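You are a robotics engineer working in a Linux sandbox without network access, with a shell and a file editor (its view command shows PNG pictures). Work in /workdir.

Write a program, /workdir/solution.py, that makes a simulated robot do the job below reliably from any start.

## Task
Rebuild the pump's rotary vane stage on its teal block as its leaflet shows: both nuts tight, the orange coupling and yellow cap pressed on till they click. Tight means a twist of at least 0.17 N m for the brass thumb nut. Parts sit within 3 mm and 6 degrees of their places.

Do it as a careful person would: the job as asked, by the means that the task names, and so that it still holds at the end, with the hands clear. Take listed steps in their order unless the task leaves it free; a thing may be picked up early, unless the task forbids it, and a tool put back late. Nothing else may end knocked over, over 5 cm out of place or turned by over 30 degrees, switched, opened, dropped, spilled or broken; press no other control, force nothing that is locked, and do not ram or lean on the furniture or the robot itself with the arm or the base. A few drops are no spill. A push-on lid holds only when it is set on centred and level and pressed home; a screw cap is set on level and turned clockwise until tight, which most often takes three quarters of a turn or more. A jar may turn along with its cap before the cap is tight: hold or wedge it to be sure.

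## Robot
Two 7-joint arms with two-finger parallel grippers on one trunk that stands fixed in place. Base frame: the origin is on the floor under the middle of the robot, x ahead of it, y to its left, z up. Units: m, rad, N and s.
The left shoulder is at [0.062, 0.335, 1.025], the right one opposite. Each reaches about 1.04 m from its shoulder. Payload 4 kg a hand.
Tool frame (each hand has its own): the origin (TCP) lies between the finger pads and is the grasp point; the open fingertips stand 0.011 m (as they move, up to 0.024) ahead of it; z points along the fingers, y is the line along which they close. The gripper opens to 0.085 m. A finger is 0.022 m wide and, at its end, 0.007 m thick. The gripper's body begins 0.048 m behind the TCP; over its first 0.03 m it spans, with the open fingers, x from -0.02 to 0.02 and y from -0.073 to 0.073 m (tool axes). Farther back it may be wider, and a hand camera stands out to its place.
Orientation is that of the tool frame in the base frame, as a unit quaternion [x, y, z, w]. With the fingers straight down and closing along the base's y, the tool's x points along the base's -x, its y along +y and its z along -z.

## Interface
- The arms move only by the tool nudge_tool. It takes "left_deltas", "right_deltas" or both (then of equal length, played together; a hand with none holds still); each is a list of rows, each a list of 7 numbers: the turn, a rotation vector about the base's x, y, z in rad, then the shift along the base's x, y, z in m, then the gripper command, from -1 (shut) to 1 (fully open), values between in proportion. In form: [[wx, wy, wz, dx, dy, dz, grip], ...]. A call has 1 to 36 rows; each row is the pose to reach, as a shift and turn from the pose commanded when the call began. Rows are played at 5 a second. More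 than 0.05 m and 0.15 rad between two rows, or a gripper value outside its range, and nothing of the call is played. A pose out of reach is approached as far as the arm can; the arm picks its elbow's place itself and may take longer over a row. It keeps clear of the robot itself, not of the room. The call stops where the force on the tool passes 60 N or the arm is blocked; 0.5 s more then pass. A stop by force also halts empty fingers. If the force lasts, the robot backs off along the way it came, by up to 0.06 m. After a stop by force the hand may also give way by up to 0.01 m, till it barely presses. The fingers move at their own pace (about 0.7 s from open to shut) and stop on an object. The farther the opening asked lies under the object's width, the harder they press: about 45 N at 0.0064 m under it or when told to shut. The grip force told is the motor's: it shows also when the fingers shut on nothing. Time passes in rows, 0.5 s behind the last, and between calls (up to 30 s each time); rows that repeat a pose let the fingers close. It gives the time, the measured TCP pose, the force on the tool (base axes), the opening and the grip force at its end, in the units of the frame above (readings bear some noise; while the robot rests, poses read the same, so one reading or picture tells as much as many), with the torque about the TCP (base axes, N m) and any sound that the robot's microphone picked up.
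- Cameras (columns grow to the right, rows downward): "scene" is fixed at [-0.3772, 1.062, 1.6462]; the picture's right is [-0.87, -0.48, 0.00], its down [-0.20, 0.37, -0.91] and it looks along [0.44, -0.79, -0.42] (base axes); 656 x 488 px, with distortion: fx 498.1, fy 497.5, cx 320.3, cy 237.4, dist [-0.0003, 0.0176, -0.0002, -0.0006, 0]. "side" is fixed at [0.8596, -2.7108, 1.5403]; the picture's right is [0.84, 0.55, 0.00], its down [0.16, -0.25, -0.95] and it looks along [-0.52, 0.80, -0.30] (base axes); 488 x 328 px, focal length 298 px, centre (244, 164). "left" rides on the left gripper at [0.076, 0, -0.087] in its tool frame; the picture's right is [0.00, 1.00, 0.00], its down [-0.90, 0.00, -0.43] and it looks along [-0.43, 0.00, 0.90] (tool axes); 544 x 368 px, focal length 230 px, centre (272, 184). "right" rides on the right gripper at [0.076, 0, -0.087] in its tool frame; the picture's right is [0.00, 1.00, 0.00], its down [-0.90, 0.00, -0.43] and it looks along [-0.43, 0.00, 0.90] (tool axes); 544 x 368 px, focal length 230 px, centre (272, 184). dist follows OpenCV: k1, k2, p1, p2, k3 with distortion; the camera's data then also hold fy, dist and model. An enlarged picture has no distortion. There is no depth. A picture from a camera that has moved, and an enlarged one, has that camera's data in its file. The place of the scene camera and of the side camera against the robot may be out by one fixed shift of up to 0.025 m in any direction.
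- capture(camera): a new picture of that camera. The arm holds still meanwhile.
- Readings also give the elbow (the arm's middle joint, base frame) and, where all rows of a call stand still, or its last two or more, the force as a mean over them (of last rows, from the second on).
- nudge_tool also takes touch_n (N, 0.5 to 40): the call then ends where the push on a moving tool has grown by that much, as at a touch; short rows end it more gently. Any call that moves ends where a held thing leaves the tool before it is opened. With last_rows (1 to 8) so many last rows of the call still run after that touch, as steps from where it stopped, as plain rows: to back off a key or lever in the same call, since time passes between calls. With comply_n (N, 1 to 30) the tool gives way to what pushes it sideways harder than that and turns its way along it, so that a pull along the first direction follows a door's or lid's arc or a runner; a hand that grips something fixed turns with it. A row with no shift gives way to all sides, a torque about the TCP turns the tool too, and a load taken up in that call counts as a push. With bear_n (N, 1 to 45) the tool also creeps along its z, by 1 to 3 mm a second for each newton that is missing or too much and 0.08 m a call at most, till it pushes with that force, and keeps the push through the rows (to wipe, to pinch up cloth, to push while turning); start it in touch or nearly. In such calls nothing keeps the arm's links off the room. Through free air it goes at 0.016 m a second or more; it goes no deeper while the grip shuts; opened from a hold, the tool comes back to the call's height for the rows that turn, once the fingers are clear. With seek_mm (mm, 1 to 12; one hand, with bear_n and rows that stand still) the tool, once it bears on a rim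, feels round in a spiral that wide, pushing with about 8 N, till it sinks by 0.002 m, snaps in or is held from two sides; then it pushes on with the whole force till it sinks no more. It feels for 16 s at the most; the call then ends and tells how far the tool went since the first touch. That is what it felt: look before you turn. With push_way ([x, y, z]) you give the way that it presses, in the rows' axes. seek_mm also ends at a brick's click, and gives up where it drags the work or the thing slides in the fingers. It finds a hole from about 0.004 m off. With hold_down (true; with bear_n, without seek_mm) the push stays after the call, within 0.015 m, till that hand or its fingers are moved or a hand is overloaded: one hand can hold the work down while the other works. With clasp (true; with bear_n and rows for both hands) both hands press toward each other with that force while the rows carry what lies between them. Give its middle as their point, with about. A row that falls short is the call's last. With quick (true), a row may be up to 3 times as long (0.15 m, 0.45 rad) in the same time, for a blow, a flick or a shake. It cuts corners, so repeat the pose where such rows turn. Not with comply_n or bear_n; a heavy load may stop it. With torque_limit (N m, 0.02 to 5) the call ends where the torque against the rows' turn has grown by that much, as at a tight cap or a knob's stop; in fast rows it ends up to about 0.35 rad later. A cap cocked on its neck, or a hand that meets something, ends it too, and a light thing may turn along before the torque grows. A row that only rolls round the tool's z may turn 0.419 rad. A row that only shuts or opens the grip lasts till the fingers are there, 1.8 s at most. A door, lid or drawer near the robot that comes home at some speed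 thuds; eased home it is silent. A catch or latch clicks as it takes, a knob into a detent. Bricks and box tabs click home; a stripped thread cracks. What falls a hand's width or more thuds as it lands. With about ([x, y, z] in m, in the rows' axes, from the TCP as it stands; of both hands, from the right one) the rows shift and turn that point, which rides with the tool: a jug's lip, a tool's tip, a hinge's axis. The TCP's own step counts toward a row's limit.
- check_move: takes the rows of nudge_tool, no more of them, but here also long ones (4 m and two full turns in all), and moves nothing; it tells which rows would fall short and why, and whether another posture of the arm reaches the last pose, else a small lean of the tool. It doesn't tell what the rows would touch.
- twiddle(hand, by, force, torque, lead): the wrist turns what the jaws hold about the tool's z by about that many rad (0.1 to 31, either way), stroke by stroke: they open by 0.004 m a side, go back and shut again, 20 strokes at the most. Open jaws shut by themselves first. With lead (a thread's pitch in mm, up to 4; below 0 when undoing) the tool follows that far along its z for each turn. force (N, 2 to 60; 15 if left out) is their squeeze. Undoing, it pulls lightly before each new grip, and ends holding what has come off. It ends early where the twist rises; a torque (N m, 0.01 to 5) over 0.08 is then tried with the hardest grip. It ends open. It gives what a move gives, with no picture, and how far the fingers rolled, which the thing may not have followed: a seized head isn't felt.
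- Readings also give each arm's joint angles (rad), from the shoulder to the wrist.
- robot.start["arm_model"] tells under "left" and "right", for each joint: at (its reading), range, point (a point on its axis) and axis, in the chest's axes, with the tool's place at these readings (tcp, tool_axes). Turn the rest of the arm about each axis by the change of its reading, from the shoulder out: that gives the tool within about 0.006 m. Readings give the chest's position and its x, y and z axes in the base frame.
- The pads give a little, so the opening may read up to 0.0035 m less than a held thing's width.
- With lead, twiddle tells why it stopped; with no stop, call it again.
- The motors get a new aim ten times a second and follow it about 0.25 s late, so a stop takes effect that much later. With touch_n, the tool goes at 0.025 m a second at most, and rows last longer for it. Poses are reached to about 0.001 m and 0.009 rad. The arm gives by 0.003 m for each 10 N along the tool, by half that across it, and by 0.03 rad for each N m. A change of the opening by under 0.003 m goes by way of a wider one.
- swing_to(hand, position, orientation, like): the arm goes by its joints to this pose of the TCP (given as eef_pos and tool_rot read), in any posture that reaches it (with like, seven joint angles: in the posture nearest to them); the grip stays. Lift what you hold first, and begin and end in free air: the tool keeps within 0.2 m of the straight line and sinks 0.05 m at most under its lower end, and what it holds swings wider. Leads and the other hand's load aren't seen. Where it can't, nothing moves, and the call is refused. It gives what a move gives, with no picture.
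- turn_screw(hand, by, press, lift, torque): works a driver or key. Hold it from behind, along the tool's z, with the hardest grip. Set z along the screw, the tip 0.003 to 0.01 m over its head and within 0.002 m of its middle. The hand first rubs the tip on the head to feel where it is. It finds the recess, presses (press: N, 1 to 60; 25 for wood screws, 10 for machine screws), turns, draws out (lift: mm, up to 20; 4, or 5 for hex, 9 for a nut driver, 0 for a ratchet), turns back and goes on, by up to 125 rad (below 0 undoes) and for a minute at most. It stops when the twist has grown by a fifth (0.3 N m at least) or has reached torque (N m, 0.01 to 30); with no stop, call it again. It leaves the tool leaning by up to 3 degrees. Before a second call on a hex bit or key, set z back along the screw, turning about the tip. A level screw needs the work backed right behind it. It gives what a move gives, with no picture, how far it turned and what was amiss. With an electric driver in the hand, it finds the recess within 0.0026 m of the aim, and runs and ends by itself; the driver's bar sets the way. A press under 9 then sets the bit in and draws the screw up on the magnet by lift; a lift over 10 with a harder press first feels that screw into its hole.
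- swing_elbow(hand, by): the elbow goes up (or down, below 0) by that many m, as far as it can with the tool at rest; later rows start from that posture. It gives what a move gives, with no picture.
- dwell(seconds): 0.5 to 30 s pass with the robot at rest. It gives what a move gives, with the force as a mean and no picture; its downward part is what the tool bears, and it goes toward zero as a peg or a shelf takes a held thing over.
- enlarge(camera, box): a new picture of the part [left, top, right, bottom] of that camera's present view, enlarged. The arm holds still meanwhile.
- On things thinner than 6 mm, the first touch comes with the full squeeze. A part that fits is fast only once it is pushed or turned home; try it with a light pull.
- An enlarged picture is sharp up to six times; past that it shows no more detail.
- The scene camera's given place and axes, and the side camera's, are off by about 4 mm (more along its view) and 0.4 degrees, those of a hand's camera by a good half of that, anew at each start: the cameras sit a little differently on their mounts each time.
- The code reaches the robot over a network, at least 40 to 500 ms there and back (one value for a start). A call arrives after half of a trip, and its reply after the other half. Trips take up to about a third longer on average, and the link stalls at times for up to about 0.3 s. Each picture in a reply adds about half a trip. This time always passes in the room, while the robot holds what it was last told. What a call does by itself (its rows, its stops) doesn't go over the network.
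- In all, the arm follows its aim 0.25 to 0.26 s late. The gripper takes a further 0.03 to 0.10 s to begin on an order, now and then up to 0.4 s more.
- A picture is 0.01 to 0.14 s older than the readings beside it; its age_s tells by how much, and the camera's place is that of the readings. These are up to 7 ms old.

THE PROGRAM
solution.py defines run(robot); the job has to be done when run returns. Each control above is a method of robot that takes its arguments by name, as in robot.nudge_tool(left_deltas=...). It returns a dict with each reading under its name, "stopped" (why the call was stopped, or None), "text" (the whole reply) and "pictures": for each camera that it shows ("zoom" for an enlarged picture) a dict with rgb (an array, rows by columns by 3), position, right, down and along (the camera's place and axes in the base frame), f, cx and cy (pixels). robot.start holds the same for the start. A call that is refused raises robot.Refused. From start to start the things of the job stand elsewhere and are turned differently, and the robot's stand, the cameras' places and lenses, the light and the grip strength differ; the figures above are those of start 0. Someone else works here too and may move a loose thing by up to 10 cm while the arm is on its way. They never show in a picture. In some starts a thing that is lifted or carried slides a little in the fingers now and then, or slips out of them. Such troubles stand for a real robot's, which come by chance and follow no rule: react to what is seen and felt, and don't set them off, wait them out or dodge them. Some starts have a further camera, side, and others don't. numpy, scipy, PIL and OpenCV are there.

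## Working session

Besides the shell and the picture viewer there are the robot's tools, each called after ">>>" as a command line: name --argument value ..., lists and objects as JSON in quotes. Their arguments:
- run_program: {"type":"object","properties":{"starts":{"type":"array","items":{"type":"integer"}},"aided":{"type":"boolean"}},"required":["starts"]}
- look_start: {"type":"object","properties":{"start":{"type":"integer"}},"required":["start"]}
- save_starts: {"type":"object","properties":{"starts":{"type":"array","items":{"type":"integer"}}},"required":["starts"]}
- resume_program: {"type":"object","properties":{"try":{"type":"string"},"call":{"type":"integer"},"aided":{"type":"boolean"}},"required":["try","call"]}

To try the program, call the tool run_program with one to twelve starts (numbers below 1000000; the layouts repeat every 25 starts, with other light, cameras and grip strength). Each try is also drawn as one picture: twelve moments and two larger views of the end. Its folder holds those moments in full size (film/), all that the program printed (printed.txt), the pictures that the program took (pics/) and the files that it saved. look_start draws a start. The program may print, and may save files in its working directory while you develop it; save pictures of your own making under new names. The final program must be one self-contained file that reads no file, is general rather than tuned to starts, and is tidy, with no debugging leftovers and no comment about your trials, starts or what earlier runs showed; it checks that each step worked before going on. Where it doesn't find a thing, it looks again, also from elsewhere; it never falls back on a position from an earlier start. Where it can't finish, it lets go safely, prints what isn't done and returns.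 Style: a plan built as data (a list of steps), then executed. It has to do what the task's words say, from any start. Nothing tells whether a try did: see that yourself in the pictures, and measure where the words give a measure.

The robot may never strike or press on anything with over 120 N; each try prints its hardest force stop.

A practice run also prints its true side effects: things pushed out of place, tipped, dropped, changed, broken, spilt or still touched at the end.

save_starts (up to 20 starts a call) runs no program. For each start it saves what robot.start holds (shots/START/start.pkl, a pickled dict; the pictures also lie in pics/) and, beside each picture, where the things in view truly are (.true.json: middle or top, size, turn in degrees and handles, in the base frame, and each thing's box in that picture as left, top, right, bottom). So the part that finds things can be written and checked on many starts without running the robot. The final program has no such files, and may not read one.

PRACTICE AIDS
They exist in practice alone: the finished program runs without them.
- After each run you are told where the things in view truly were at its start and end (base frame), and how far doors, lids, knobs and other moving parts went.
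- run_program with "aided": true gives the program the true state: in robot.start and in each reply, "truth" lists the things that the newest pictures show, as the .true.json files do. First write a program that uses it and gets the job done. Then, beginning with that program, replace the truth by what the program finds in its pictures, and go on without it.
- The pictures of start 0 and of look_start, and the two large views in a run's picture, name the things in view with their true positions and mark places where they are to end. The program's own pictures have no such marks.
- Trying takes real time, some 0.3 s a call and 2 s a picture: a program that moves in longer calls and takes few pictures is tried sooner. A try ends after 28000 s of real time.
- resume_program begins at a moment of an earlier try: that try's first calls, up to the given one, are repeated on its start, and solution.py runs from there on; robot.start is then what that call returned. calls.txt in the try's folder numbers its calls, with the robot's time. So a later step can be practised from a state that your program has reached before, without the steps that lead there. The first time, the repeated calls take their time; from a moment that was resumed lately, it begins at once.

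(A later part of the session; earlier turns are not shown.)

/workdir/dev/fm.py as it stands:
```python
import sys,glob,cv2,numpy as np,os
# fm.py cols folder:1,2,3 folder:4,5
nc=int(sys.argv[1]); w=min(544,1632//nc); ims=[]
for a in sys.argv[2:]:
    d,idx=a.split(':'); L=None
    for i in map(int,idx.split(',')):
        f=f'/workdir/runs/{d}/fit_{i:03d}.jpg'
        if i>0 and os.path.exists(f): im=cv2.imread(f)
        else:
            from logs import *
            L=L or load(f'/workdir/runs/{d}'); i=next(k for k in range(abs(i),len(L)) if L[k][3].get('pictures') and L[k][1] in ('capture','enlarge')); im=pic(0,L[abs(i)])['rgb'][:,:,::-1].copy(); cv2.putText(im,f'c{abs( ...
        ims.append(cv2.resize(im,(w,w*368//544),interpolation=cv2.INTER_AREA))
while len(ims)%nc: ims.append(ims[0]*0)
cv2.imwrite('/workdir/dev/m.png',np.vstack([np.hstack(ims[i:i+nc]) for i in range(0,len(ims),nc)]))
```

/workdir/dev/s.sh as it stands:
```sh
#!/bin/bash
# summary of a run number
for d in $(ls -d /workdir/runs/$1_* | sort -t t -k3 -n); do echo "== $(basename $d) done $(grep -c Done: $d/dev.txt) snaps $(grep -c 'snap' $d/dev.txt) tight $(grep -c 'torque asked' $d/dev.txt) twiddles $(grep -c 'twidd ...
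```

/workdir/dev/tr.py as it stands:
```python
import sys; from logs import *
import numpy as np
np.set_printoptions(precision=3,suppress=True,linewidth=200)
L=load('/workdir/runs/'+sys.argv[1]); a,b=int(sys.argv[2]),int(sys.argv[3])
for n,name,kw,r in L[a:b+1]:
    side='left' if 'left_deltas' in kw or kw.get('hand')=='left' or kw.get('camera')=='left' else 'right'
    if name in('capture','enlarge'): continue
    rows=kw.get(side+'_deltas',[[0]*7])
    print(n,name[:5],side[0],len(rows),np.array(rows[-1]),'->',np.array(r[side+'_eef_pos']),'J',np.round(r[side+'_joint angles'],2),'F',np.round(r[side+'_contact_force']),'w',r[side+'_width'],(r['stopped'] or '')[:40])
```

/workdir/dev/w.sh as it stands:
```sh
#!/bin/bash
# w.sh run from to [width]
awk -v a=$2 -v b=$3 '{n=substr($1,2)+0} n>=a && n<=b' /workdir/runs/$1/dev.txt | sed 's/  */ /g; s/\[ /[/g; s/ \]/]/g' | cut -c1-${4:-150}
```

>>> run_program --starts '[23,24,28,38,39,40,41,42,43,44,45,46]'

```text
start 23: the program ran to its end; ended at 982 s after 425 calls; force stops 0; side effects: none; picture: runs/024_start23/film.png
truly, at the start (base frame, m): pump block middle [0.574, 0.166, 0.775], turned -48.0 degrees; pump stator middle [0.441, 0.373, 0.754], turned -132.0 degrees; slotted rotor middle [0.761, 0.097, 0.782], turned -51.0 degrees; pump vane middle [0.684, 0.034, 0.771], turned -51.0 degrees; pump vane middle [0.721, 0.064, 0.771], turned -51.0 degrees; stator cover middle [0.371, 0.174, 0.75], turned 58.0 degrees; inlet strainer middle [0.434, 0.251, 0.752], turned -151.0 degrees; exhaust poppet middle [0.646, 0.004, 0.757], turned -51.0 degrees; brass thumb nut middle [0.657, 0.266, 0.748], turned -33.0 degrees; brass thumb nut middle [0.514, 0.448, 0.748], turned 127.0 degrees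; drive coupling middle [0.59, 0.361, 0.75], turned 120.0 degrees; exhaust cap middle [0.517, 0.093, 0.755], turned 30.0 degrees; rotor stand middle [0.704, 0.05, 0.753], turned -51.0 degrees; rotary vane stage leaflet middle [0.768, 0.406, 0.873], turned -49.0 degrees
truly, at the end (base frame, m): pump block middle [0.574, 0.166, 0.775], turned -48.0 degrees; pump stator middle [0.575, 0.166, 0.778], turned 132.0 degrees; slotted rotor middle [0.576, 0.167, 0.788], turned -49.0 degrees; stator cover middle [0.575, 0.166, 0.802], turned -48.0 degrees; inlet strainer middle [0.515, 0.232, 0.76], turned -154.0 degrees; exhaust poppet middle [0.634, 0.099, 0.776], turned -17.0 degrees; brass thumb nut middle [0.606, 0.13, 0.808], turned -42.0 degrees; brass thumb nut middle [0.542, 0.201, 0.808], turned 150.0 degrees; drive coupling middle [0.576, 0.167, 0.823], turned -67.0 degrees; exhaust cap middle [0.635, 0.099, 0.779], turned -4.0 degrees; door lever middle [0.538, 0.907, 1.021], turned to -0.0 degrees (shut 0.0, open 40.0)
truly, parts that move: door lever turns from 0 (shut) to 40 (open) degrees: -0 at the start, -0 to -0 on the way, -0 at the end

start 24: the program ran to its end; ended at 954 s after 364 calls; force stops 0; side effects: none; picture: runs/024_start24/film.png
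truly, at the start (base frame, m): pump block middle [0.486, 0.099, 0.775], turned -87.0 degrees; pump stator middle [0.615, 0.245, 0.754], turned 77.0 degrees; slotted rotor middle [0.475, -0.138, 0.782], turned -94.0 degrees; pump vane middle [0.377, -0.131, 0.771], turned -94.0 degrees; pump vane middle [0.424, -0.134, 0.771], turned -94.0 degrees; stator cover middle [0.33, 0.25, 0.75], turned 45.0 degrees; inlet strainer middle [0.4, 0.154, 0.752], turned -104.0 degrees; brass thumb nut middle [0.356, 0.024, 0.748], turned -147.0 degrees; brass thumb nut middle [0.589, -0.139, 0.748], turned -92.0 degrees; drive coupling middle [0.624, 0.034, 0.75], turned -108.0 degrees; exhaust cap middle [0.328, 0.083, 0.755], turned 141.0 degrees; funnel cup middle [0.45, -0.235, 0.774], turned -90.0 degrees; side-arm flask middle [0.541, -0.303, 0.792], turned 60.0 degrees; rubber bung middle [0.42, -0.325, 0.751], turned -90.0 degrees; rotor stand middle [0.402, -0.132, 0.753], turned -94.0 degrees; funnel lid middle [0.345, -0.29, 0.753], turned -90.0 degrees
truly, at the end (base frame, m): pump block middle [0.486, 0.099, 0.775], turned -87.0 degrees; pump stator middle [0.487, 0.1, 0.778], turned -87.0 degrees; slotted rotor middle [0.488, 0.099, 0.788], turned -86.0 degrees; stator cover middle [0.486, 0.099, 0.802], turned -87.0 degrees; inlet strainer middle [0.481, 0.189, 0.76], turned -86.0 degrees; exhaust poppet middle [0.491, 0.009, 0.776], turned -105.0 degrees; brass thumb nut middle [0.489, 0.051, 0.808], turned -124.0 degrees; brass thumb nut middle [0.484, 0.147, 0.808], turned -65.0 degrees; drive coupling middle [0.488, 0.099, 0.823], turned -90.0 degrees; exhaust cap middle [0.491, 0.009, 0.779], turned 69.0 degrees; filter disc middle [0.4, -0.6, 0.793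], turned -90.0 degrees; sieve plate middle [0.475, -0.6, 0.792], turned -90.0 degrees; funnel stand middle [0.475, -0.6, 0.765], turned -90.0 degrees; flask weight ring middle [0.47, -0.44, 0.753], turned -90.0 degrees; funnel base middle [0.553, -0.6, 0.776], turned -90.0 degrees; tails jar middle [0.42, -0.725, 0.761], turned -90.0 degrees

start 28: the program ran to its end; ended at 915 s after 338 calls; force stops 0; side effects: none; picture: runs/024_start28/film.png
truly, at the start (base frame, m): pump block middle [0.604, 0.221, 0.775], turned -45.0 degrees; pump stator middle [0.495, 0.394, 0.754], turned 150.0 degrees; slotted rotor middle [0.793, 0.127, 0.782], turned -58.0 degrees; pump vane middle [0.709, 0.074, 0.771], turned -58.0 degrees; pump vane middle [0.749, 0.099, 0.771], turned -58.0 degrees; stator cover middle [0.347, 0.216, 0.75], turned 54.0 degrees; inlet strainer middle [0.41, 0.364, 0.752], turned 141.0 degrees; exhaust poppet middle [0.668, 0.048, 0.757], turned -58.0 degrees; brass thumb nut middle [0.533, 0.109, 0.748], turned -106.0 degrees; brass thumb nut middle [0.433, 0.141, 0.748], turned 60.0 degrees; drive coupling middle [0.713, 0.305, 0.75], turned 10.0 degrees; exhaust cap middle [0.479, 0.206, 0.755], turned -49.0 degrees; rotary vane stage leaflet middle [0.866, 0.385, 0.873], turned -51.0 degrees
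truly, at the end (base frame, m): pump block middle [0.604, 0.221, 0.775], turned -45.0 degrees; pump stator middle [0.604, 0.222, 0.778], turned 135.0 degrees; slotted rotor middle [0.605, 0.223, 0.788], turned -44.0 degrees; stator cover middle [0.604, 0.221, 0.802], turned -45.0 degrees; inlet strainer middle [0.54, 0.285, 0.76], turned 82.0 degrees; brass thumb nut middle [0.638, 0.187, 0.808], turned -106.0 degrees; brass thumb nut middle [0.57, 0.255, 0.808], turned 49.0 degrees; exhaust cap middle [0.667, 0.158, 0.779], turned -49.0 degrees

start 38: the program ran to its end; ended at 824 s after 386 calls; force stops 0; side effects: none; picture: runs/024_start38/film.png
truly, at the start (base frame, m): pump block middle [0.582, 0.205, 0.775], turned -93.0 degrees; pump stator middle [0.503, 0.397, 0.754], turned 109.0 degrees; slotted rotor middle [0.736, 0.135, 0.782], turned -46.0 degrees; pump vane middle [0.665, 0.065, 0.771], turned -46.0 degrees; pump vane middle [0.698, 0.098, 0.771], turned -46.0 degrees; stator cover middle [0.34, 0.226, 0.75], turned -16.0 degrees; inlet strainer middle [0.481, 0.076, 0.752], turned 29.0 degrees; exhaust poppet middle [0.629, 0.031, 0.757], turned -46.0 degrees; brass thumb nut middle [0.525, 0.047, 0.748], turned -92.0 degrees; brass thumb nut middle [0.817, 0.015, 0.748], turned 31.0 degrees; drive coupling middle [0.421, 0.278, 0.75], turned -146.0 degrees; exhaust cap middle [0.44, 0.112, 0.755], turned -117.0 degrees; rotary vane stage leaflet middle [0.752, 0.42, 0.873], turned -49.0 degrees; funnel lid middle [0.732, -0.173, 0.753], turned -45.0 degrees; funnel cup middle [0.767, -0.06, 0.774], turned -45.0 degrees; rotor stand middle [0.682, 0.083, 0.753], turned -46.0 degrees
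truly, at the end (base frame, m): pump block middle [0.582, 0.205, 0.775], turned -93.0 degrees; pump stator middle [0.582, 0.205, 0.778], turned 87.0 degrees; slotted rotor middle [0.585, 0.205, 0.788], turned -93.0 degrees; stator cover middle [0.583, 0.205, 0.802], turned -93.0 degrees; inlet strainer middle [0.587, 0.295, 0.76], turned -4.0 degrees; exhaust poppet middle [0.579, 0.116, 0.776], turned -59.0 degrees; brass thumb nut middle [0.58, 0.157, 0.808], turned -102.0 degrees; brass thumb nut middle [0.585, 0.253, 0.808], turned 43.0 degrees; drive coupling middle [0.585, 0.205, 0.823], turned -120.0 degrees; exhaust cap middle [0.578, 0.115, 0.779], turned -90.0 degrees; door lever middle [0.538, 0.907, 1.021], turned to -0.0 degrees (shut 0.0, open 40.0)
truly, parts that move: door lever turns from 0 (shut) to 40 (open) degrees: -0 at the start, -0 to -0 on the way, -0 at the end

start 39: the program ran to its end; ended at 775 s after 333 calls; force stops 0; side effects: none; picture: runs/024_start39/film.png
truly, at the start (base frame, m): pump block middle [0.59, -0.216, 0.775], turned 87.0 degrees; pump stator middle [0.633, -0.022, 0.754], turned -5.0 degrees; slotted rotor middle [0.659, -0.444, 0.782], turned -93.0 degrees; pump vane middle [0.561, -0.44, 0.771], turned -93.0 degrees; pump vane middle [0.608, -0.442, 0.771], turned -93.0 degrees; stator cover middle [0.406, -0.177, 0.75], turned 166.0 degrees; inlet strainer middle [0.34, -0.276, 0.752], turned -165.0 degrees; exhaust poppet middle [0.512, -0.437, 0.757], turned -93.0 degrees; brass thumb nut middle [0.49, -0.303, 0.748], turned 109.0 degrees; brass thumb nut middle [0.676, -0.215, 0.748], turned 27.0 degrees; drive coupling middle [0.424, -0.348, 0.75], turned -113.0 degrees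; exhaust cap middle [0.663, -0.362, 0.755], turned -83.0 degrees; funnel cup middle [0.5, -0.535, 0.774], turned -90.0 degrees; side-arm flask middle [0.591, -0.603, 0.792], turned 60.0 degrees; rotor stand middle [0.586, -0.441, 0.753], turned -93.0 degrees; rubber bung middle [0.47, -0.625, 0.751], turned -90.0 degrees
truly, at the end (base frame, m): pump block middle [0.591, -0.216, 0.775], turned 87.0 degrees; pump stator middle [0.591, -0.216, 0.778], turned 87.0 degrees; slotted rotor middle [0.588, -0.215, 0.788], turned -91.0 degrees; pump vane middle [0.588, -0.202, 0.777], turned 89.0 degrees; pump vane middle [0.587, -0.231, 0.777], turned 88.0 degrees; stator cover middle [0.59, -0.216, 0.802], turned 86.0 degrees; inlet strainer middle [0.585, -0.306, 0.76], turned 55.0 degrees; exhaust poppet middle [0.596, -0.126, 0.776], turned -20.0 degrees; brass thumb nut middle [0.588, -0.264, 0.808], turned 123.0 degrees; brass thumb nut middle [0.593, -0.168, 0.808], turned -3.0 degrees; drive coupling middle [0.588, -0.215, 0.823], turned -88.0 degrees; exhaust cap middle [0.596, -0.126, 0.779], turned -41.0 degrees; funnel lid middle [0.395, -0.59, 0.753], turned -90.0 degrees; funnel cup middle [0.5, -0.535, 0.774], turned -90.0 degrees; rubber bung middle [0.47, -0.625, 0.751], turned -90.0 degrees; side-arm flask middle [0.591, -0.603, 0.792], turned 60.0 degrees

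start 40: the program ran to its end; ended at 895 s after 377 calls; force stops 0; side effects: none; picture: runs/024_start40/film.png
truly, at the start (base frame, m): pump block middle [0.554, 0.109, 0.775], turned 20.0 degrees; pump stator middle [0.487, 0.262, 0.754], turned 64.0 degrees; slotted rotor middle [0.781, -0.04, 0.782], turned -42.0 degrees; pump vane middle [0.715, -0.114, 0.771], turned -42.0 degrees; pump vane middle [0.746, -0.079, 0.771], turned -42.0 degrees; stator cover middle [0.409, 0.011, 0.75], turned -42.0 degrees; inlet strainer middle [0.608, -0.252, 0.752], turned 24.0 degrees; exhaust poppet middle [0.683, -0.151, 0.757], turned -42.0 degrees; brass thumb nut middle [0.408, 0.174, 0.748], turned 167.0 degrees; drive coupling middle [0.656, -0.065, 0.75], turned 13.0 degrees; exhaust cap middle [0.53, -0.102, 0.755], turned -26.0 degrees; funnel lid middle [0.732, -0.315, 0.753], turned -45.0 degrees; funnel cup middle [0.767, -0.202, 0.774], turned -45.0 degrees; rotary vane stage leaflet middle [0.828, 0.221, 0.873], turned -51.0 degrees; rotor stand middle [0.732, -0.095, 0.753], turned -42.0 degrees; rubber bung middle [0.81, -0.286, 0.751], turned -45.0 degrees
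truly, at the end (base frame, m): pump block middle [0.554, 0.109, 0.775], turned 20.0 degrees; pump stator middle [0.554, 0.109, 0.778], turned 19.0 degrees; slotted rotor middle [0.553, 0.111, 0.788], turned 20.0 degrees; pump vane middle [0.538, 0.106, 0.777], turned 18.0 degrees; pump vane middle [0.568, 0.117, 0.777], turned -160.0 degrees; stator cover middle [0.554, 0.109, 0.802], turned 20.0 degrees; inlet strainer middle [0.47, 0.079, 0.76], turned 14.0 degrees; exhaust poppet middle [0.639, 0.139, 0.776], turned -54.0 degrees; brass thumb nut middle [0.509, 0.093, 0.808], turned -74.0 degrees; drive coupling middle [0.553, 0.111, 0.823], turned 18.0 degrees; exhaust cap middle [0.639, 0.139, 0.779], turned -37.0 degrees; door lever middle [0.538, 0.766, 1.021], turned to -0.0 degrees (shut 0.0, open 40.0); door middle [0.334, 0.97, 0.999], turned to 0.0 degrees (shut 0.0, open 100.0)
truly, parts that move: door turns from 0 (shut) to 100 (open) degrees: 0 at the start, 0 to 0 on the way, 0 at the end; door lever turns from 0 (shut) to 40 (open) degrees: -0 at the start, -0 to -0 on the way, -0 at the end

start 41: the program ran to its end; ended at 1158 s after 501 calls; force stops 0; side effects: none; picture: runs/024_start41/film.png
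truly, at the start (base frame, m): pump block middle [0.508, 0.212, 0.775], turned 145.0 degrees; pump stator middle [0.613, 0.287, 0.754], turned 133.0 degrees; slotted rotor middle [0.766, 0.061, 0.782], turned -53.0 degrees; pump vane middle [0.687, 0.001, 0.771], turned -53.0 degrees; pump vane middle [0.725, 0.029, 0.771], turned -53.0 degrees; stator cover middle [0.348, 0.148, 0.75], turned -54.0 degrees; inlet strainer middle [0.523, -0.032, 0.752], turned 137.0 degrees; exhaust poppet middle [0.648, -0.028, 0.757], turned -53.0 degrees; brass thumb nut middle [0.491, 0.05, 0.748], turned 22.0 degrees; drive coupling middle [0.435, 0.027, 0.75], turned -55.0 degrees; exhaust cap middle [0.705, 0.209, 0.755], turned -88.0 degrees; rotary vane stage leaflet middle [0.772, 0.425, 0.873], turned -43.0 degrees
truly, at the end (base frame, m): pump block middle [0.508, 0.212, 0.775], turned 145.0 degrees; pump stator middle [0.508, 0.212, 0.778], turned 145.0 degrees; stator cover middle [0.508, 0.212, 0.802], turned 145.0 degrees; exhaust poppet middle [0.435, 0.264, 0.776], turned -122.0 degrees; brass thumb nut middle [0.469, 0.239, 0.808], turned 24.0 degrees; drive coupling middle [0.506, 0.209, 0.824], turned -93.0 degrees; exhaust cap middle [0.434, 0.264, 0.779], turned -79.0 degrees

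start 42: the program ran to its end; ended at 934 s after 390 calls; force stops 0; side effects: none; picture: runs/024_start42/film.png
truly, at the start (base frame, m): pump block middle [0.498, -0.254, 0.775], turned -97.0 degrees; pump stator middle [0.615, -0.227, 0.754], turned 99.0 degrees; slotted rotor middle [0.63, -0.453, 0.782], turned -74.0 degrees; pump vane middle [0.534, -0.479, 0.771], turned -74.0 degrees; pump vane middle [0.58, -0.467, 0.771], turned -74.0 degrees; stator cover middle [0.572, -0.06, 0.75], turned -150.0 degrees; inlet strainer middle [0.371, -0.459, 0.752], turned -66.0 degrees; exhaust poppet middle [0.487, -0.492, 0.757], turned -74.0 degrees; brass thumb nut middle [0.369, -0.124, 0.748], turned 159.0 degrees; brass thumb nut middle [0.276, -0.266, 0.748], turned -111.0 degrees; drive coupling middle [0.279, -0.49, 0.75], turned -134.0 degrees; exhaust cap middle [0.371, -0.208, 0.755], turned -101.0 degrees; funnel cup middle [0.45, -0.585, 0.774], turned -90.0 degrees; funnel lid middle [0.345, -0.64, 0.753], turned -90.0 degrees; rubber bung middle [0.42, -0.675, 0.751], turned -90.0 degrees; rotor stand middle [0.558, -0.472, 0.753], turned -74.0 degrees
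truly, at the end (base frame, m): pump block middle [0.498, -0.254, 0.775], turned -97.0 degrees; pump stator middle [0.498, -0.254, 0.778], turned 82.0 degrees; slotted rotor middle [0.5, -0.254, 0.788], turned -96.0 degrees; pump vane middle [0.502, -0.238, 0.777], turned 83.0 degrees; pump vane middle [0.498, -0.269, 0.777], turned 83.0 degrees; stator cover middle [0.497, -0.254, 0.802], turned -97.0 degrees; inlet strainer middle [0.51, -0.164, 0.76], turned 31.0 degrees; brass thumb nut middle [0.491, -0.302, 0.808], turned 149.0 degrees; brass thumb nut middle [0.504, -0.206, 0.808], turned -86.0 degrees; drive coupling middle [0.499, -0.254, 0.824], turned -21.0 degrees; exhaust cap middle [0.486, -0.343, 0.779], turned 131.0 degrees; funnel cup middle [0.45, -0.585, 0.774], turned -90.0 degrees; funnel lid middle [0.345, -0.64, 0.753], turned -90.0 degrees; rubber bung middle [0.42, -0.675, 0.751], turned -90.0 degrees; side-arm flask middle [0.542, -0.653, 0.792], turned 60.0 degrees; rotor stand middle [0.558, -0.472, 0.753], turned -74.0 degrees

start 43: the program ran to its end; ended at 933 s after 323 calls; force stops 0; side effects: none; picture: runs/024_start43/film.png
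truly, at the start (base frame, m): pump block middle [0.627, 0.162, 0.775], turned -141.0 degrees; pump stator middle [0.513, 0.262, 0.754], turned 154.0 degrees; slotted rotor middle [0.752, 0.134, 0.782], turned -47.0 degrees; pump vane middle [0.68, 0.067, 0.771], turned -47.0 degrees; pump vane middle [0.714, 0.099, 0.771], turned -47.0 degrees; stator cover middle [0.36, 0.178, 0.75], turned -53.0 degrees; inlet strainer middle [0.545, -0.031, 0.752], turned 28.0 degrees; exhaust poppet middle [0.644, 0.034, 0.757], turned -47.0 degrees; brass thumb nut middle [0.434, 0.055, 0.748], turned 162.0 degrees; brass thumb nut middle [0.567, 0.324, 0.748], turned -171.0 degrees; drive coupling middle [0.83, 0.056, 0.75], turned 136.0 degrees; exhaust cap middle [0.68, -0.101, 0.755], turned -104.0 degrees; rotary vane stage leaflet middle [0.75, 0.416, 0.873], turned -43.0 degrees; rotor stand middle [0.698, 0.084, 0.753], turned -47.0 degrees; funnel cup middle [0.767, -0.06, 0.774], turned -45.0 degrees; funnel lid middle [0.732, -0.173, 0.753], turned -45.0 degrees
truly, at the end (base frame, m): pump block middle [0.627, 0.162, 0.775], turned -141.0 degrees; pump stator middle [0.627, 0.161, 0.778], turned -141.0 degrees; slotted rotor middle [0.629, 0.16, 0.788], turned 40.0 degrees; pump vane middle [0.641, 0.169, 0.777], turned 40.0 degrees; pump vane middle [0.617, 0.15, 0.777], turned 39.0 degrees; stator cover middle [0.628, 0.162, 0.802], turned -141.0 degrees; inlet strainer middle [0.698, 0.218, 0.76], turned 36.0 degrees; exhaust poppet middle [0.557, 0.105, 0.776], turned -5.0 degrees; brass thumb nut middle [0.665, 0.192, 0.808], turned 164.0 degrees; brass thumb nut middle [0.59, 0.132, 0.808], turned 146.0 degrees; drive coupling middle [0.63, 0.16,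 0.824], turned 128.0 degrees; exhaust cap middle [0.557, 0.105, 0.779], turned -111.0 degrees

start 44: the program ran to its end; ended at 809 s after 362 calls; force stops 0; side effects: none; picture: runs/024_start44/film.png
truly, at the start (base frame, m): pump block middle [0.475, -0.258, 0.775], turned -93.0 degrees; pump stator middle [0.511, -0.049, 0.754], turned -92.0 degrees; slotted rotor middle [0.523, -0.462, 0.782], turned -94.0 degrees; pump vane middle [0.424, -0.455, 0.771], turned -94.0 degrees; pump vane middle [0.471, -0.458, 0.771], turned -94.0 degrees; stator cover middle [0.358, -0.082, 0.75], turned -104.0 degrees; inlet strainer middle [0.361, 0.023, 0.752], turned 75.0 degrees; exhaust poppet middle [0.375, -0.452, 0.757], turned -94.0 degrees; brass thumb nut middle [0.339, -0.195, 0.748], turned -27.0 degrees; brass thumb nut middle [0.617, -0.345, 0.748], turned 155.0 degrees; drive coupling middle [0.597, -0.11, 0.75], turned -25.0 degrees; exhaust cap middle [0.349, -0.324, 0.755], turned -97.0 degrees; funnel cup middle [0.45, -0.535, 0.774], turned -90.0 degrees; rotor stand middle [0.449, -0.457, 0.753], turned -94.0 degrees; funnel lid middle [0.345, -0.59, 0.753], turned -90.0 degrees; rubber bung middle [0.42, -0.625, 0.751], turned -90.0 degrees
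truly, at the end (base frame, m): pump block middle [0.475, -0.258, 0.775], turned -93.0 degrees; pump stator middle [0.475, -0.258, 0.778], turned -93.0 degrees; slotted rotor middle [0.477, -0.258, 0.788], turned -91.0 degrees; pump vane middle [0.478, -0.245, 0.777], turned 88.0 degrees; pump vane middle [0.477, -0.273, 0.777], turned 88.0 degrees; stator cover middle [0.475, -0.258, 0.802], turned -93.0 degrees; inlet strainer middle [0.48, -0.168, 0.76], turned 57.0 degrees; exhaust poppet middle [0.471, -0.349, 0.776], turned -124.0 degrees; brass thumb nut middle [0.473, -0.306, 0.808], turned -13.0 degrees; brass thumb nut middle [0.478, -0.21, 0.808], turned -143.0 degrees; drive coupling middle [0.477, -0.258, 0.824], turned -46.0 degrees; exhaust cap middle [0.471, -0.348, 0.779], turned -176.0 degrees; funnel cup middle [0.45, -0.535, 0.774], turned -90.0 degrees; funnel lid middle [0.345, -0.59, 0.753], turned -90.0 degrees; rubber bung middle [0.42, -0.625, 0.751], turned -90.0 degrees; rotor stand middle [0.449, -0.457, 0.753], turned -94.0 degrees

start 45: the program ran to its end; ended at 1152 s after 513 calls; force stops 0; side effects: none; picture: runs/024_start45/film.png
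truly, at the start (base frame, m): pump block middle [0.578, 0.095, 0.775], turned -43.0 degrees; pump stator middle [0.524, 0.31, 0.754], turned -27.0 degrees; slotted rotor middle [0.766, 0.018, 0.782], turned -36.0 degrees; pump vane middle [0.708, -0.063, 0.771], turned -36.0 degrees; pump vane middle [0.736, -0.024, 0.771], turned -36.0 degrees; stator cover middle [0.329, 0.109, 0.75], turned -12.0 degrees; inlet strainer middle [0.6, 0.219, 0.752], turned -63.0 degrees; exhaust poppet middle [0.679, -0.102, 0.757], turned -36.0 degrees; brass thumb nut middle [0.476, 0.007, 0.748], turned 4.0 degrees; brass thumb nut middle [0.551, 0.009, 0.748], turned 152.0 degrees; drive coupling middle [0.67, 0.199, 0.75], turned 101.0 degrees; exhaust cap middle [0.42, 0.06, 0.755], turned -122.0 degrees; rotary vane stage leaflet middle [0.798, 0.316, 0.873], turned -48.0 degrees
truly, at the end (base frame, m): pump block middle [0.578, 0.095, 0.775], turned -43.0 degrees; pump stator middle [0.578, 0.095, 0.778], turned -43.0 degrees; stator cover middle [0.578, 0.095, 0.802], turned -43.0 degrees; exhaust poppet middle [0.643, 0.033, 0.776], turned 63.0 degrees; brass thumb nut middle [0.543, 0.128, 0.808], turned -16.0 degrees; brass thumb nut middle [0.613, 0.062, 0.808], turned 144.0 degrees; drive coupling middle [0.579, 0.097, 0.823], turned 103.0 degrees; exhaust cap middle [0.643, 0.033, 0.779], turned 149.0 degrees; door lever middle [0.538, 0.837, 1.021], turned to -0.0 degrees (shut 0.0, open 40.0)
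truly, parts that move: door lever turns from 0 (shut) to 40 (open) degrees: -0 at the start, -0 to -0 on the way, -0 at the end

start 46: the program ran to its end; ended at 935 s after 351 calls; force stops 0; side effects: none; picture: runs/024_start46/film.png
truly, at the start (base frame, m): pump block middle [0.619, -0.027, 0.775], turned -70.0 degrees; pump stator middle [0.421, -0.038, 0.754], turned 133.0 degrees; slotted rotor middle [0.765, -0.144, 0.782], turned -42.0 degrees; pump vane middle [0.698, -0.217, 0.771], turned -42.0 degrees; pump vane middle [0.73, -0.182, 0.771], turned -42.0 degrees; stator cover middle [0.473, 0.09, 0.75], turned -119.0 degrees; inlet strainer middle [0.573, 0.245, 0.752], turned 133.0 degrees; exhaust poppet middle [0.665, -0.253, 0.757], turned -42.0 degrees; brass thumb nut middle [0.512, -0.188, 0.748], turned -98.0 degrees; brass thumb nut middle [0.367, 0.098, 0.748], turned 72.0 degrees; drive coupling middle [0.675, 0.084, 0.75], turned 73.0 degrees; exhaust cap middle [0.761, 0.007, 0.755], turned 26.0 degrees; rotor stand middle [0.715, -0.198, 0.753], turned -42.0 degrees; rotary vane stage leaflet middle [0.882, 0.195, 0.873], turned -44.0 degrees; funnel cup middle [0.803, -0.237, 0.774], turned -45.0 degrees; funnel lid middle [0.767, -0.35, 0.753], turned -45.0 degrees
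truly, at the end (base frame, m): pump block middle [0.619, -0.027, 0.775], turned -70.0 degrees; pump stator middle [0.619, -0.027, 0.778], turned 109.0 degrees; slotted rotor middle [0.622, -0.026, 0.788], turned -69.0 degrees; pump vane middle [0.616, -0.012, 0.777], turned 110.0 degrees; pump vane middle [0.627, -0.04, 0.777], turned 110.0 degrees; stator cover middle [0.619, -0.027, 0.802], turned -71.0 degrees; inlet strainer middle [0.59, 0.057, 0.76], turned 108.0 degrees; exhaust poppet middle [0.649, -0.112, 0.776], turned 36.0 degrees; brass thumb nut middle [0.635, -0.072, 0.808], turned -169.0 degrees; brass thumb nut middle [0.603, 0.018, 0.808], turned 47.0 degrees; drive coupling middle [0.622, -0.026, 0.824], turned 63.0 degrees; exhaust cap middle [0.649, -0.112, 0.779], turned 2.0 degrees; door middle [0.369, 0.935, 0.999], turned to 0.0 degrees (shut 0.0, open 100.0)
truly, parts that move: door turns from 0 (shut) to 100 (open) degrees: 0 at the start, 0 to 0 on the way, 0 at the end
```

```bash
cd /workdir && cp -r src old/src_v4; dev/s.sh 024 | cut -c1-120
```

```text
== 024_start23 done 11 snaps 2 tight 2 twiddles 6 seeks 2 [425 t982] END cpu 95.742
[166 t241] the cover has slipped out of the fingers
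[178 t265] EXAMINE cover [373.95 174.44 740.29] yaw 58.3 tilt 0.0
[196 t302] HOLD False [-0. 0.01 4.71] [0.1 3.63 -0.21] q=0.94 0.0235
[282 t754] the coupling has slipped out of the fingers
[296 t771] EXAMINE coupling [564.46 286.49 760.39] yaw 177.8 tilt 180.0
[317 t817] EXAMINE coupling [615.88 294.73 753.27] yaw -90.7 tilt 90.0
[317 t817] SETDOWN coupling [615.88 294.73 753.27] yaw -90.7 tilt 90.0
== 024_start24 done 11 snaps 2 tight 2 twiddles 6 seeks 4 [364 t954] END cpu 65.635
[255 t760] the coupling stopped 2 mm short
[296 t828] the poppet lies where no hand gets at it
[309 t856] EXAMINE poppet [328.31 -127.75 745.85] yaw -0.9 tilt 0.0
== 024_start28 done 11 snaps 2 tight 2 twiddles 6 seeks 1 [338 t915] END cpu 81.313
[140 t237] the cover does not show where it was
[152 t264] EXAMINE cover [371.68 276.49 739.89] yaw 51.5 tilt 0.0
== 024_start38 done 11 snaps 2 tight 2 twiddles 6 seeks 1 [386 t824] END cpu 79.865
[176 t222] the thumb nut has slipped out of the fingers
[213 t265] EXAMINE thumb nut [816.84 15.25 741.21] yaw 0.3 tilt 0.0
== 024_start39 done 11 snaps 2 tight 2 twiddles 6 seeks 1 [333 t775] END cpu 52.474
[143 t191] the vane is on its place, but does not sit right
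== 024_start40 done 11 snaps 2 tight 2 twiddles 6 seeks 1 [377 t895] END cpu 68.461
[316 t803] the poppet lies where no hand gets at it
[328 t821] EXAMINE poppet [683.15 -149.63 747.59] yaw 135.9 tilt 0.0
== 024_start41 done 11 snaps 2 tight 2 twiddles 6 seeks 3 [501 t1158] END cpu 150.5
[104 t162] the vane has slipped out of the fingers
[123 t193] EXAMINE vane [735.65 -33.95 742.61] yaw -37.7 tilt 89.5
[161 t264] the vane cannot be reached: the hand touched something beside it
[179 t292] EXAMINE vane [734.21 -32.64 740.95] yaw -37.1 tilt 90.0
[182 t304] the vane cannot be reached: the hand touched something beside it
[204 t343] EXAMINE vane [718.14 -54.51 741.44] yaw 143.2 tilt 91.0
[224 t388] EXAMINE vane [438.15 126.82 740.95] yaw 60.1 tilt 90.0
[224 t388] SETDOWN vane [438.15 126.82 740.95] yaw 60.1 tilt 90.0
[243 t432] SETDOWN vane [450. 120. 738.51] yaw 150.0 tilt 0.0
[307 t532] EXAMINE thumb nut [489.44 50.22 738.51] yaw -0.5 tilt 0.0
[436 t1052] the poppet lies where no hand gets at it
[447 t1070] EXAMINE poppet [647.98 -28.42 745.73] yaw 126.0 tilt 0.0
[458 t1091] HOLD False [-0.37 0.05 2.76] [-0. 0.34 -0.] q=0.75 0.0149
== 024_start42 done 11 snaps 2 tight 2 twiddles 6 seeks 2 [390 t934] END cpu 71.113
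[169 t254] the thumb nut has slipped out of the fingers
[204 t310] EXAMINE thumb nut [275.73 -265.82 740.18] yaw 1.4 tilt 0.0
== 024_start43 done 11 snaps 2 tight 2 twiddles 6 seeks 1 [323 t933] END cpu 54.911
== 024_start44 done 11 snaps 2 tight 2 twiddles 6 seeks 1 [362 t809] END cpu 72.123
[248 t644] the coupling does not show where it was
[259 t664] EXAMINE coupling [616.94 -63.13 740.67] yaw 3.8 tilt 0.0
== 024_start45 done 11 snaps 2 tight 2 twiddles 6 seeks 1 [513 t1152] END cpu 135.0
[61 t93] HOLD False [0.85 -0.09 5.38] [-0.05 -0.06 0.81] q=0.95 0.0579
[328 t830] the cap has slipped out of the fingers
[355 t866] EXAMINE cap None
[355 t866] no cap shows from anywhere
[401 t946] no cap shows from anywhere
[426 t988] EXAMINE cap [561.82 29.91 755.08] yaw -17.9 tilt 90.3
[446 t1029] EXAMINE cap [574.16 -55.05 754.95] yaw 118.2 tilt 90.0
[446 t1029] SETDOWN cap [574.16 -55.05 754.95] yaw 118.2 tilt 90.0
[464 t1072] SETDOWN cap [570. -45. 740.02] yaw -30.0 tilt 0.0
[475 t1093] the cap cannot be lined up with its place as it is held
[476 t1094] the cap has slipped out of the fingers
[487 t1112] EXAMINE cap [571.39 -45.74 740.02] yaw -1.6 tilt 0.0
== 024_start46 done 11 snaps 2 tight 2 twiddles 6 seeks 2 [351 t935] END cpu 57.882
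```

```bash
cd /workdir/dev; for s in 24 40 41; do echo == $s; grep "judge poppet\|judge rotor stand" ../runs/024_start$s/dev.txt | sed 's/  */ /g; s/\[ /[/g' | cut -c1-90 | head -9; done; echo; ./w.sh 024_start45 326 426 | grep "cap\|CALL" | cut -c1-100 | head -40;  ./w.sh 024_start45 464 477
```

```text
== 24
[30 t40] judge poppet 0.41 [480.97 183.52 764.09] yaw 0.0 tilt 0.0
[31 t40] judge poppet 0.91 [325.05 -133.66 740.14] yaw 0.0 tilt 0.0
[36 t64] judge rotor stand 0.94 [401.17 -133.37 740.14] yaw 86.0 tilt 0.0
[304 t846] judge rotor stand 0.99 [401.48 -132.68 740.14] yaw 86.2 tilt 0.0
[305 t846] judge poppet 0.98 [328.15 -127.72 746.16] yaw 86.2 tilt 0.0
[309 t856] judge poppet 0.99 [328.21 -127.72 745.92] yaw 86.2 tilt 0.0
[309 t856] judge poppet 0.99 [328.18 -127.64 745.79] yaw 0.0 tilt 0.0
[309 t856] judge poppet 0.49 [339.94 -126.49 753.59] yaw 174.4 tilt 90.0
[309 t856] judge poppet 0.38 [324.53 -130.08 766.98] yaw 180.0 tilt 180.0
== 40
[34 t43] judge poppet 0.95 [683.65 -153.86 740.13] yaw 0.0 tilt 0.0
[39 t64] judge rotor stand 1.00 [731.01 -95.75 740.13] yaw 138.4 tilt 0.0
[322 t812] judge rotor stand 1.00 [731.97 -94.9 740.13] yaw 138.1 tilt 0.0
[324 t812] judge poppet 0.97 [682.44 -150.01 746.18] yaw 138.1 tilt 0.0
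[328 t821] judge poppet 0.99 [682.52 -149.75 746.63] yaw 138.1 tilt 0.0
[328 t821] judge poppet 0.99 [682.51 -149.74 746.62] yaw 0.0 tilt 0.0
[328 t821] judge poppet 0.53 [688.36 -140.7 753.61] yaw -132.0 tilt 90.0
[328 t821] judge poppet 0.36 [683.41 -154.13 767.01] yaw 180.0 tilt 180.0
== 41
[30 t42] judge poppet 0.96 [649.86 -31.34 740. ] yaw 0.0 tilt 0.0
[35 t61] judge rotor stand 0.97 [707.26 15.94 740. ] yaw 126.9 tilt 0.0
[109 t165] judge rotor stand 1.00 [707.14 15.99 740. ] yaw 126.9 tilt 0.0
[115 t165] judge poppet 1.00 [647.62 -28.02 740. ] yaw 0.0 tilt 0.0
[167 t269] judge rotor stand 1.00 [706.25 16.76 740. ] yaw 127.1 tilt 0.0
[172 t269] judge poppet 0.99 [646. -28.67 740. ] yaw 0.0 tilt 0.0
[189 t313] judge rotor stand 1.00 [706.13 16.82 740. ] yaw 127.1 tilt 0.0
[194 t313] judge poppet 0.99 [645.9 -28.58 740. ] yaw 0.0 tilt 0.0
[302 t516] judge poppet 0.92 [651.1 -29.84 740. ] yaw 0.0 tilt 0.0

[326 t824] fit cap [0.35 0.23 0.] [0. 0. 0.] q=0.89 z=740.2
[326 t824] TAKEN cap 0.03 [-0.51 0.11 0.17] yaw -0.1 tilt 0.2
[328 t830] the cap has slipped out of the fingers
[331 t832] INSPECT cap None q=0.20
[334 t837] INSPECT cap None q=0.20
[341 t843] judge cap 0.52 [540.84 19.08 754.04] yaw 77.6 tilt 90.0
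[341 t843] fit cap [-1.07 0.3 -3.01] [-2.95 0.67 -1.5] q=0.61 z=751.8
[342 t843] judge cap 0.36 [548.16 34.25 739.84] yaw 0.0 tilt 0.0
[342 t843] fit cap [-0.69 0.58 -2.17] [-4.53 -6.48 -1.73] q=0.53 z=739.4
[343 t843] judge cap 0.40 [548.77 34.26 769.71] yaw 180.0 tilt 180.0
[343 t843] fit cap [-0.55 0.32 -2.91] [-4.33 -4.96 -1.72] q=0.49 z=765.2
[344 t843] judge cap 0.39 [550.83 33.45 739.95] yaw 0.0 tilt 0.0
[344 t843] fit cap [-0.83 0.6 -2.42] [-5.08 -7.1 -2.01] q=0.50 z=739.4
[345 t843] judge cap 0.13 [613.26 81.33 830.28] yaw -130.2 tilt 90.0
[346 t843] judge cap 0.27 [565.01 8.86 773.76] yaw 91.3 tilt 90.0
[346 t843] fit cap [0.96 -0.33 -7.3] [-0.6 0.29 1.] q=0.48 z=766.6
[351 t857] judge cap 0.62 [542.54 20.21 755.19] yaw 72.0 tilt 90.0
[351 t857] fit cap [-0.16 0.04 -11.84] [-1.32 0.51 -0.41] q=0.83 z=743.7
[355 t866] judge cap 0.63 [545.52 51.56 742.52] yaw 68.7 tilt 91.4
[355 t866] judge cap 0.44 [544.35 36.04 727.36] yaw 0.0 tilt 0.0
[355 t866] judge cap 0.59 [536.88 22.14 744.01] yaw 73.0 tilt 90.0
[355 t866] judge cap 0.44 [542.7 36.47 757.27] yaw 180.0 tilt 180.0
[355 t866] EXAMINE cap None
[355 t866] no cap shows from anywhere
[358 t871] INSPECT cap None q=0.21
[361 t876] INSPECT cap None q=0.18
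[368 t881] judge cap 0.20 [619.09 75.11 830.99] yaw -135.2 tilt 90.0
[368 t881] fit cap [1.09 -2.02 5.12] [2.16 -2.82 1.75] q=0.52 z=840.6
[369 t881] judge cap 0.04 [574.81 41.55 774.38] yaw -82.5 tilt 90.0
[374 t892] judge cap 0.21 [567.56 70.53 776.87] yaw -118.4 tilt 90.0
[374 t892] fit cap [-0.57 0.39 -0.48] [-1.28 0.49 2.06] q=0.57 z=776.0
[395 t931] judge cap 0.28 [588.96 78.37 826.05] yaw -85.5 tilt 90.0
[395 t931] fit cap [-0.02 -0.06 -3.26] [-0.4 -0.03 0.06] q=0.36 z=822.7
[401 t946] no cap shows from anywhere
[404 t952] INSPECT cap None q=0.16
[407 t957] INSPECT cap None q=0.11
[415 t965] judge cap 0.41 [551.74 52.28 755.09] yaw -110.9 tilt 90.0
[415 t965] fit cap [2.94 4.04 9.15] [12.56 -4.64 0.14] q=0.44 z=764.1
[416 t965] judge cap 0.29 [551.54 36.82 740.25] yaw 0.0 tilt 0.0
[416 t965] fit cap [0.12 0.43 0.18] [1.87 -0.18 -0.07] q=0.51 z=741.6
[464 t1072] SETDOWN cap [570. -45. 740.02] yaw -30.0 tilt 0.0
[464 t1072] CHOOSE cap ('left', 'twist 6 lean 0') 0.4s
[468 t1084] fit cap [0.37 0.58 0.] [0. 0. 0.] q=0.99 z=740.0
[470 t1086] fit cap [0.1 -0.38 0.] [0. 0. 0.] q=0.93 z=740.0
[472 t1089] feel 5 True [-0.26 0.35 0.74] [-0.7 0.1 0.7]
[474 t1091] fit cap [-0.05 -0.15 0.] [0. 0. 0.] q=0.92 z=740.0
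[474 t1091] TAKEN cap 0.0296 [0.67 -0.1 -0.24] yaw 0.1 tilt 0.1
[475 t1093] feel 12 True [0.28 -0.08 0.94] [0.5 0.3 -0.3]
[475 t1093] the cap cannot be lined up with its place as it is held
[476 t1094] the cap has slipped out of the fingers
```

```bash
cd /workdir/dev && python tr.py 024_start45 475 476; python fm.py 3 024_start45:341,351,-353,355,426 024_start41:160,-162,181,-183; ./w.sh 024_start41 157 161; ./w.sh 024_start41 179 182 | grep -v judge;  python tr.py 024_start41 159 162
```

```text
475 nudge l 5 [ 0.     0.     0.     0.     0.     0.022 -1.   ] -> [ 0.571 -0.045  0.797] J [ 0.51  1.02 -0.28  1.04  0.26  1.11 -0.26] F [ 0.  0. -0.] w 0.0081 
476 nudge l 18 [ 0.     0.     0.     0.     0.     0.087 -1.   ] -> [ 0.571 -0.045  0.796] J [ 0.51  1.03 -0.28  1.04  0.26  1.11 -0.26] F [ 0. -0. -1.] w 0.0 stopped in row 2 (left hand): the held t
[158 t256] fit block [0.71 -1.62 -0.75] [0. 0. 0.01] q=0.93 z=739.2
[158 t256] CAL right [-1.04 2.25 1.9] [-1.96 1.62 -5.11] [506.43 212.52 738.51] yaw 144.8 tilt 0.0
[160 t261] fit vane [-0.91 1.34 0.] [0. 0. 0.45] q=0.95 z=742.6
[161 t264] feel 5 False [0.89 -0.57 43.6] [-0.2 0.4 0.1]
[161 t264] the vane cannot be reached: the hand touched something beside it
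[179 t292] EXAMINE vane [734.21 -32.64 740.95] yaw -37.1 tilt 90.0
[179 t292] CHOOSE vane ('right', 'twist -142 lean 30') 0.4s
[181 t301] fit vane [0.48 0.04 0.] [0. 0. -0.06] q=0.94 z=741.0
[182 t304] feel 5 False [0.49 0.18 45.32] [-0.3 1. 0.5]
[182 t304] the vane cannot be reached: the hand touched something beside it
159 nudge r 15 [ 0.019 -0.674  1.513  0.247 -0.276 -0.059 -0.506] -> [ 0.722 -0.055  0.876] J [-0.14  0.99 -0.78  1.3   0.43  0.56  0.4 ] F [-0.  0. -0.] w 0.0212 
161 nudge r 19 [ 0.004  0.001  0.008  0.001  0.001 -0.095 -0.506] -> [ 0.723 -0.054  0.826] J [-0.14  1.06 -0.75  1.33  0.45  0.46  0.42] F [-0.  0.  0.] w 0.0212 stopped in row 12 (right hand): the forc
162 nudge r 11 [-0.244  0.257 -0.504 -0.019 -0.001  0.139  1.   ] -> [ 0.704 -0.055  0.965] J [ 0.24  0.86 -0.42  0.88  0.36  1.19 -0.18] F [ 0.  0. -1.] w 0.0852 
```

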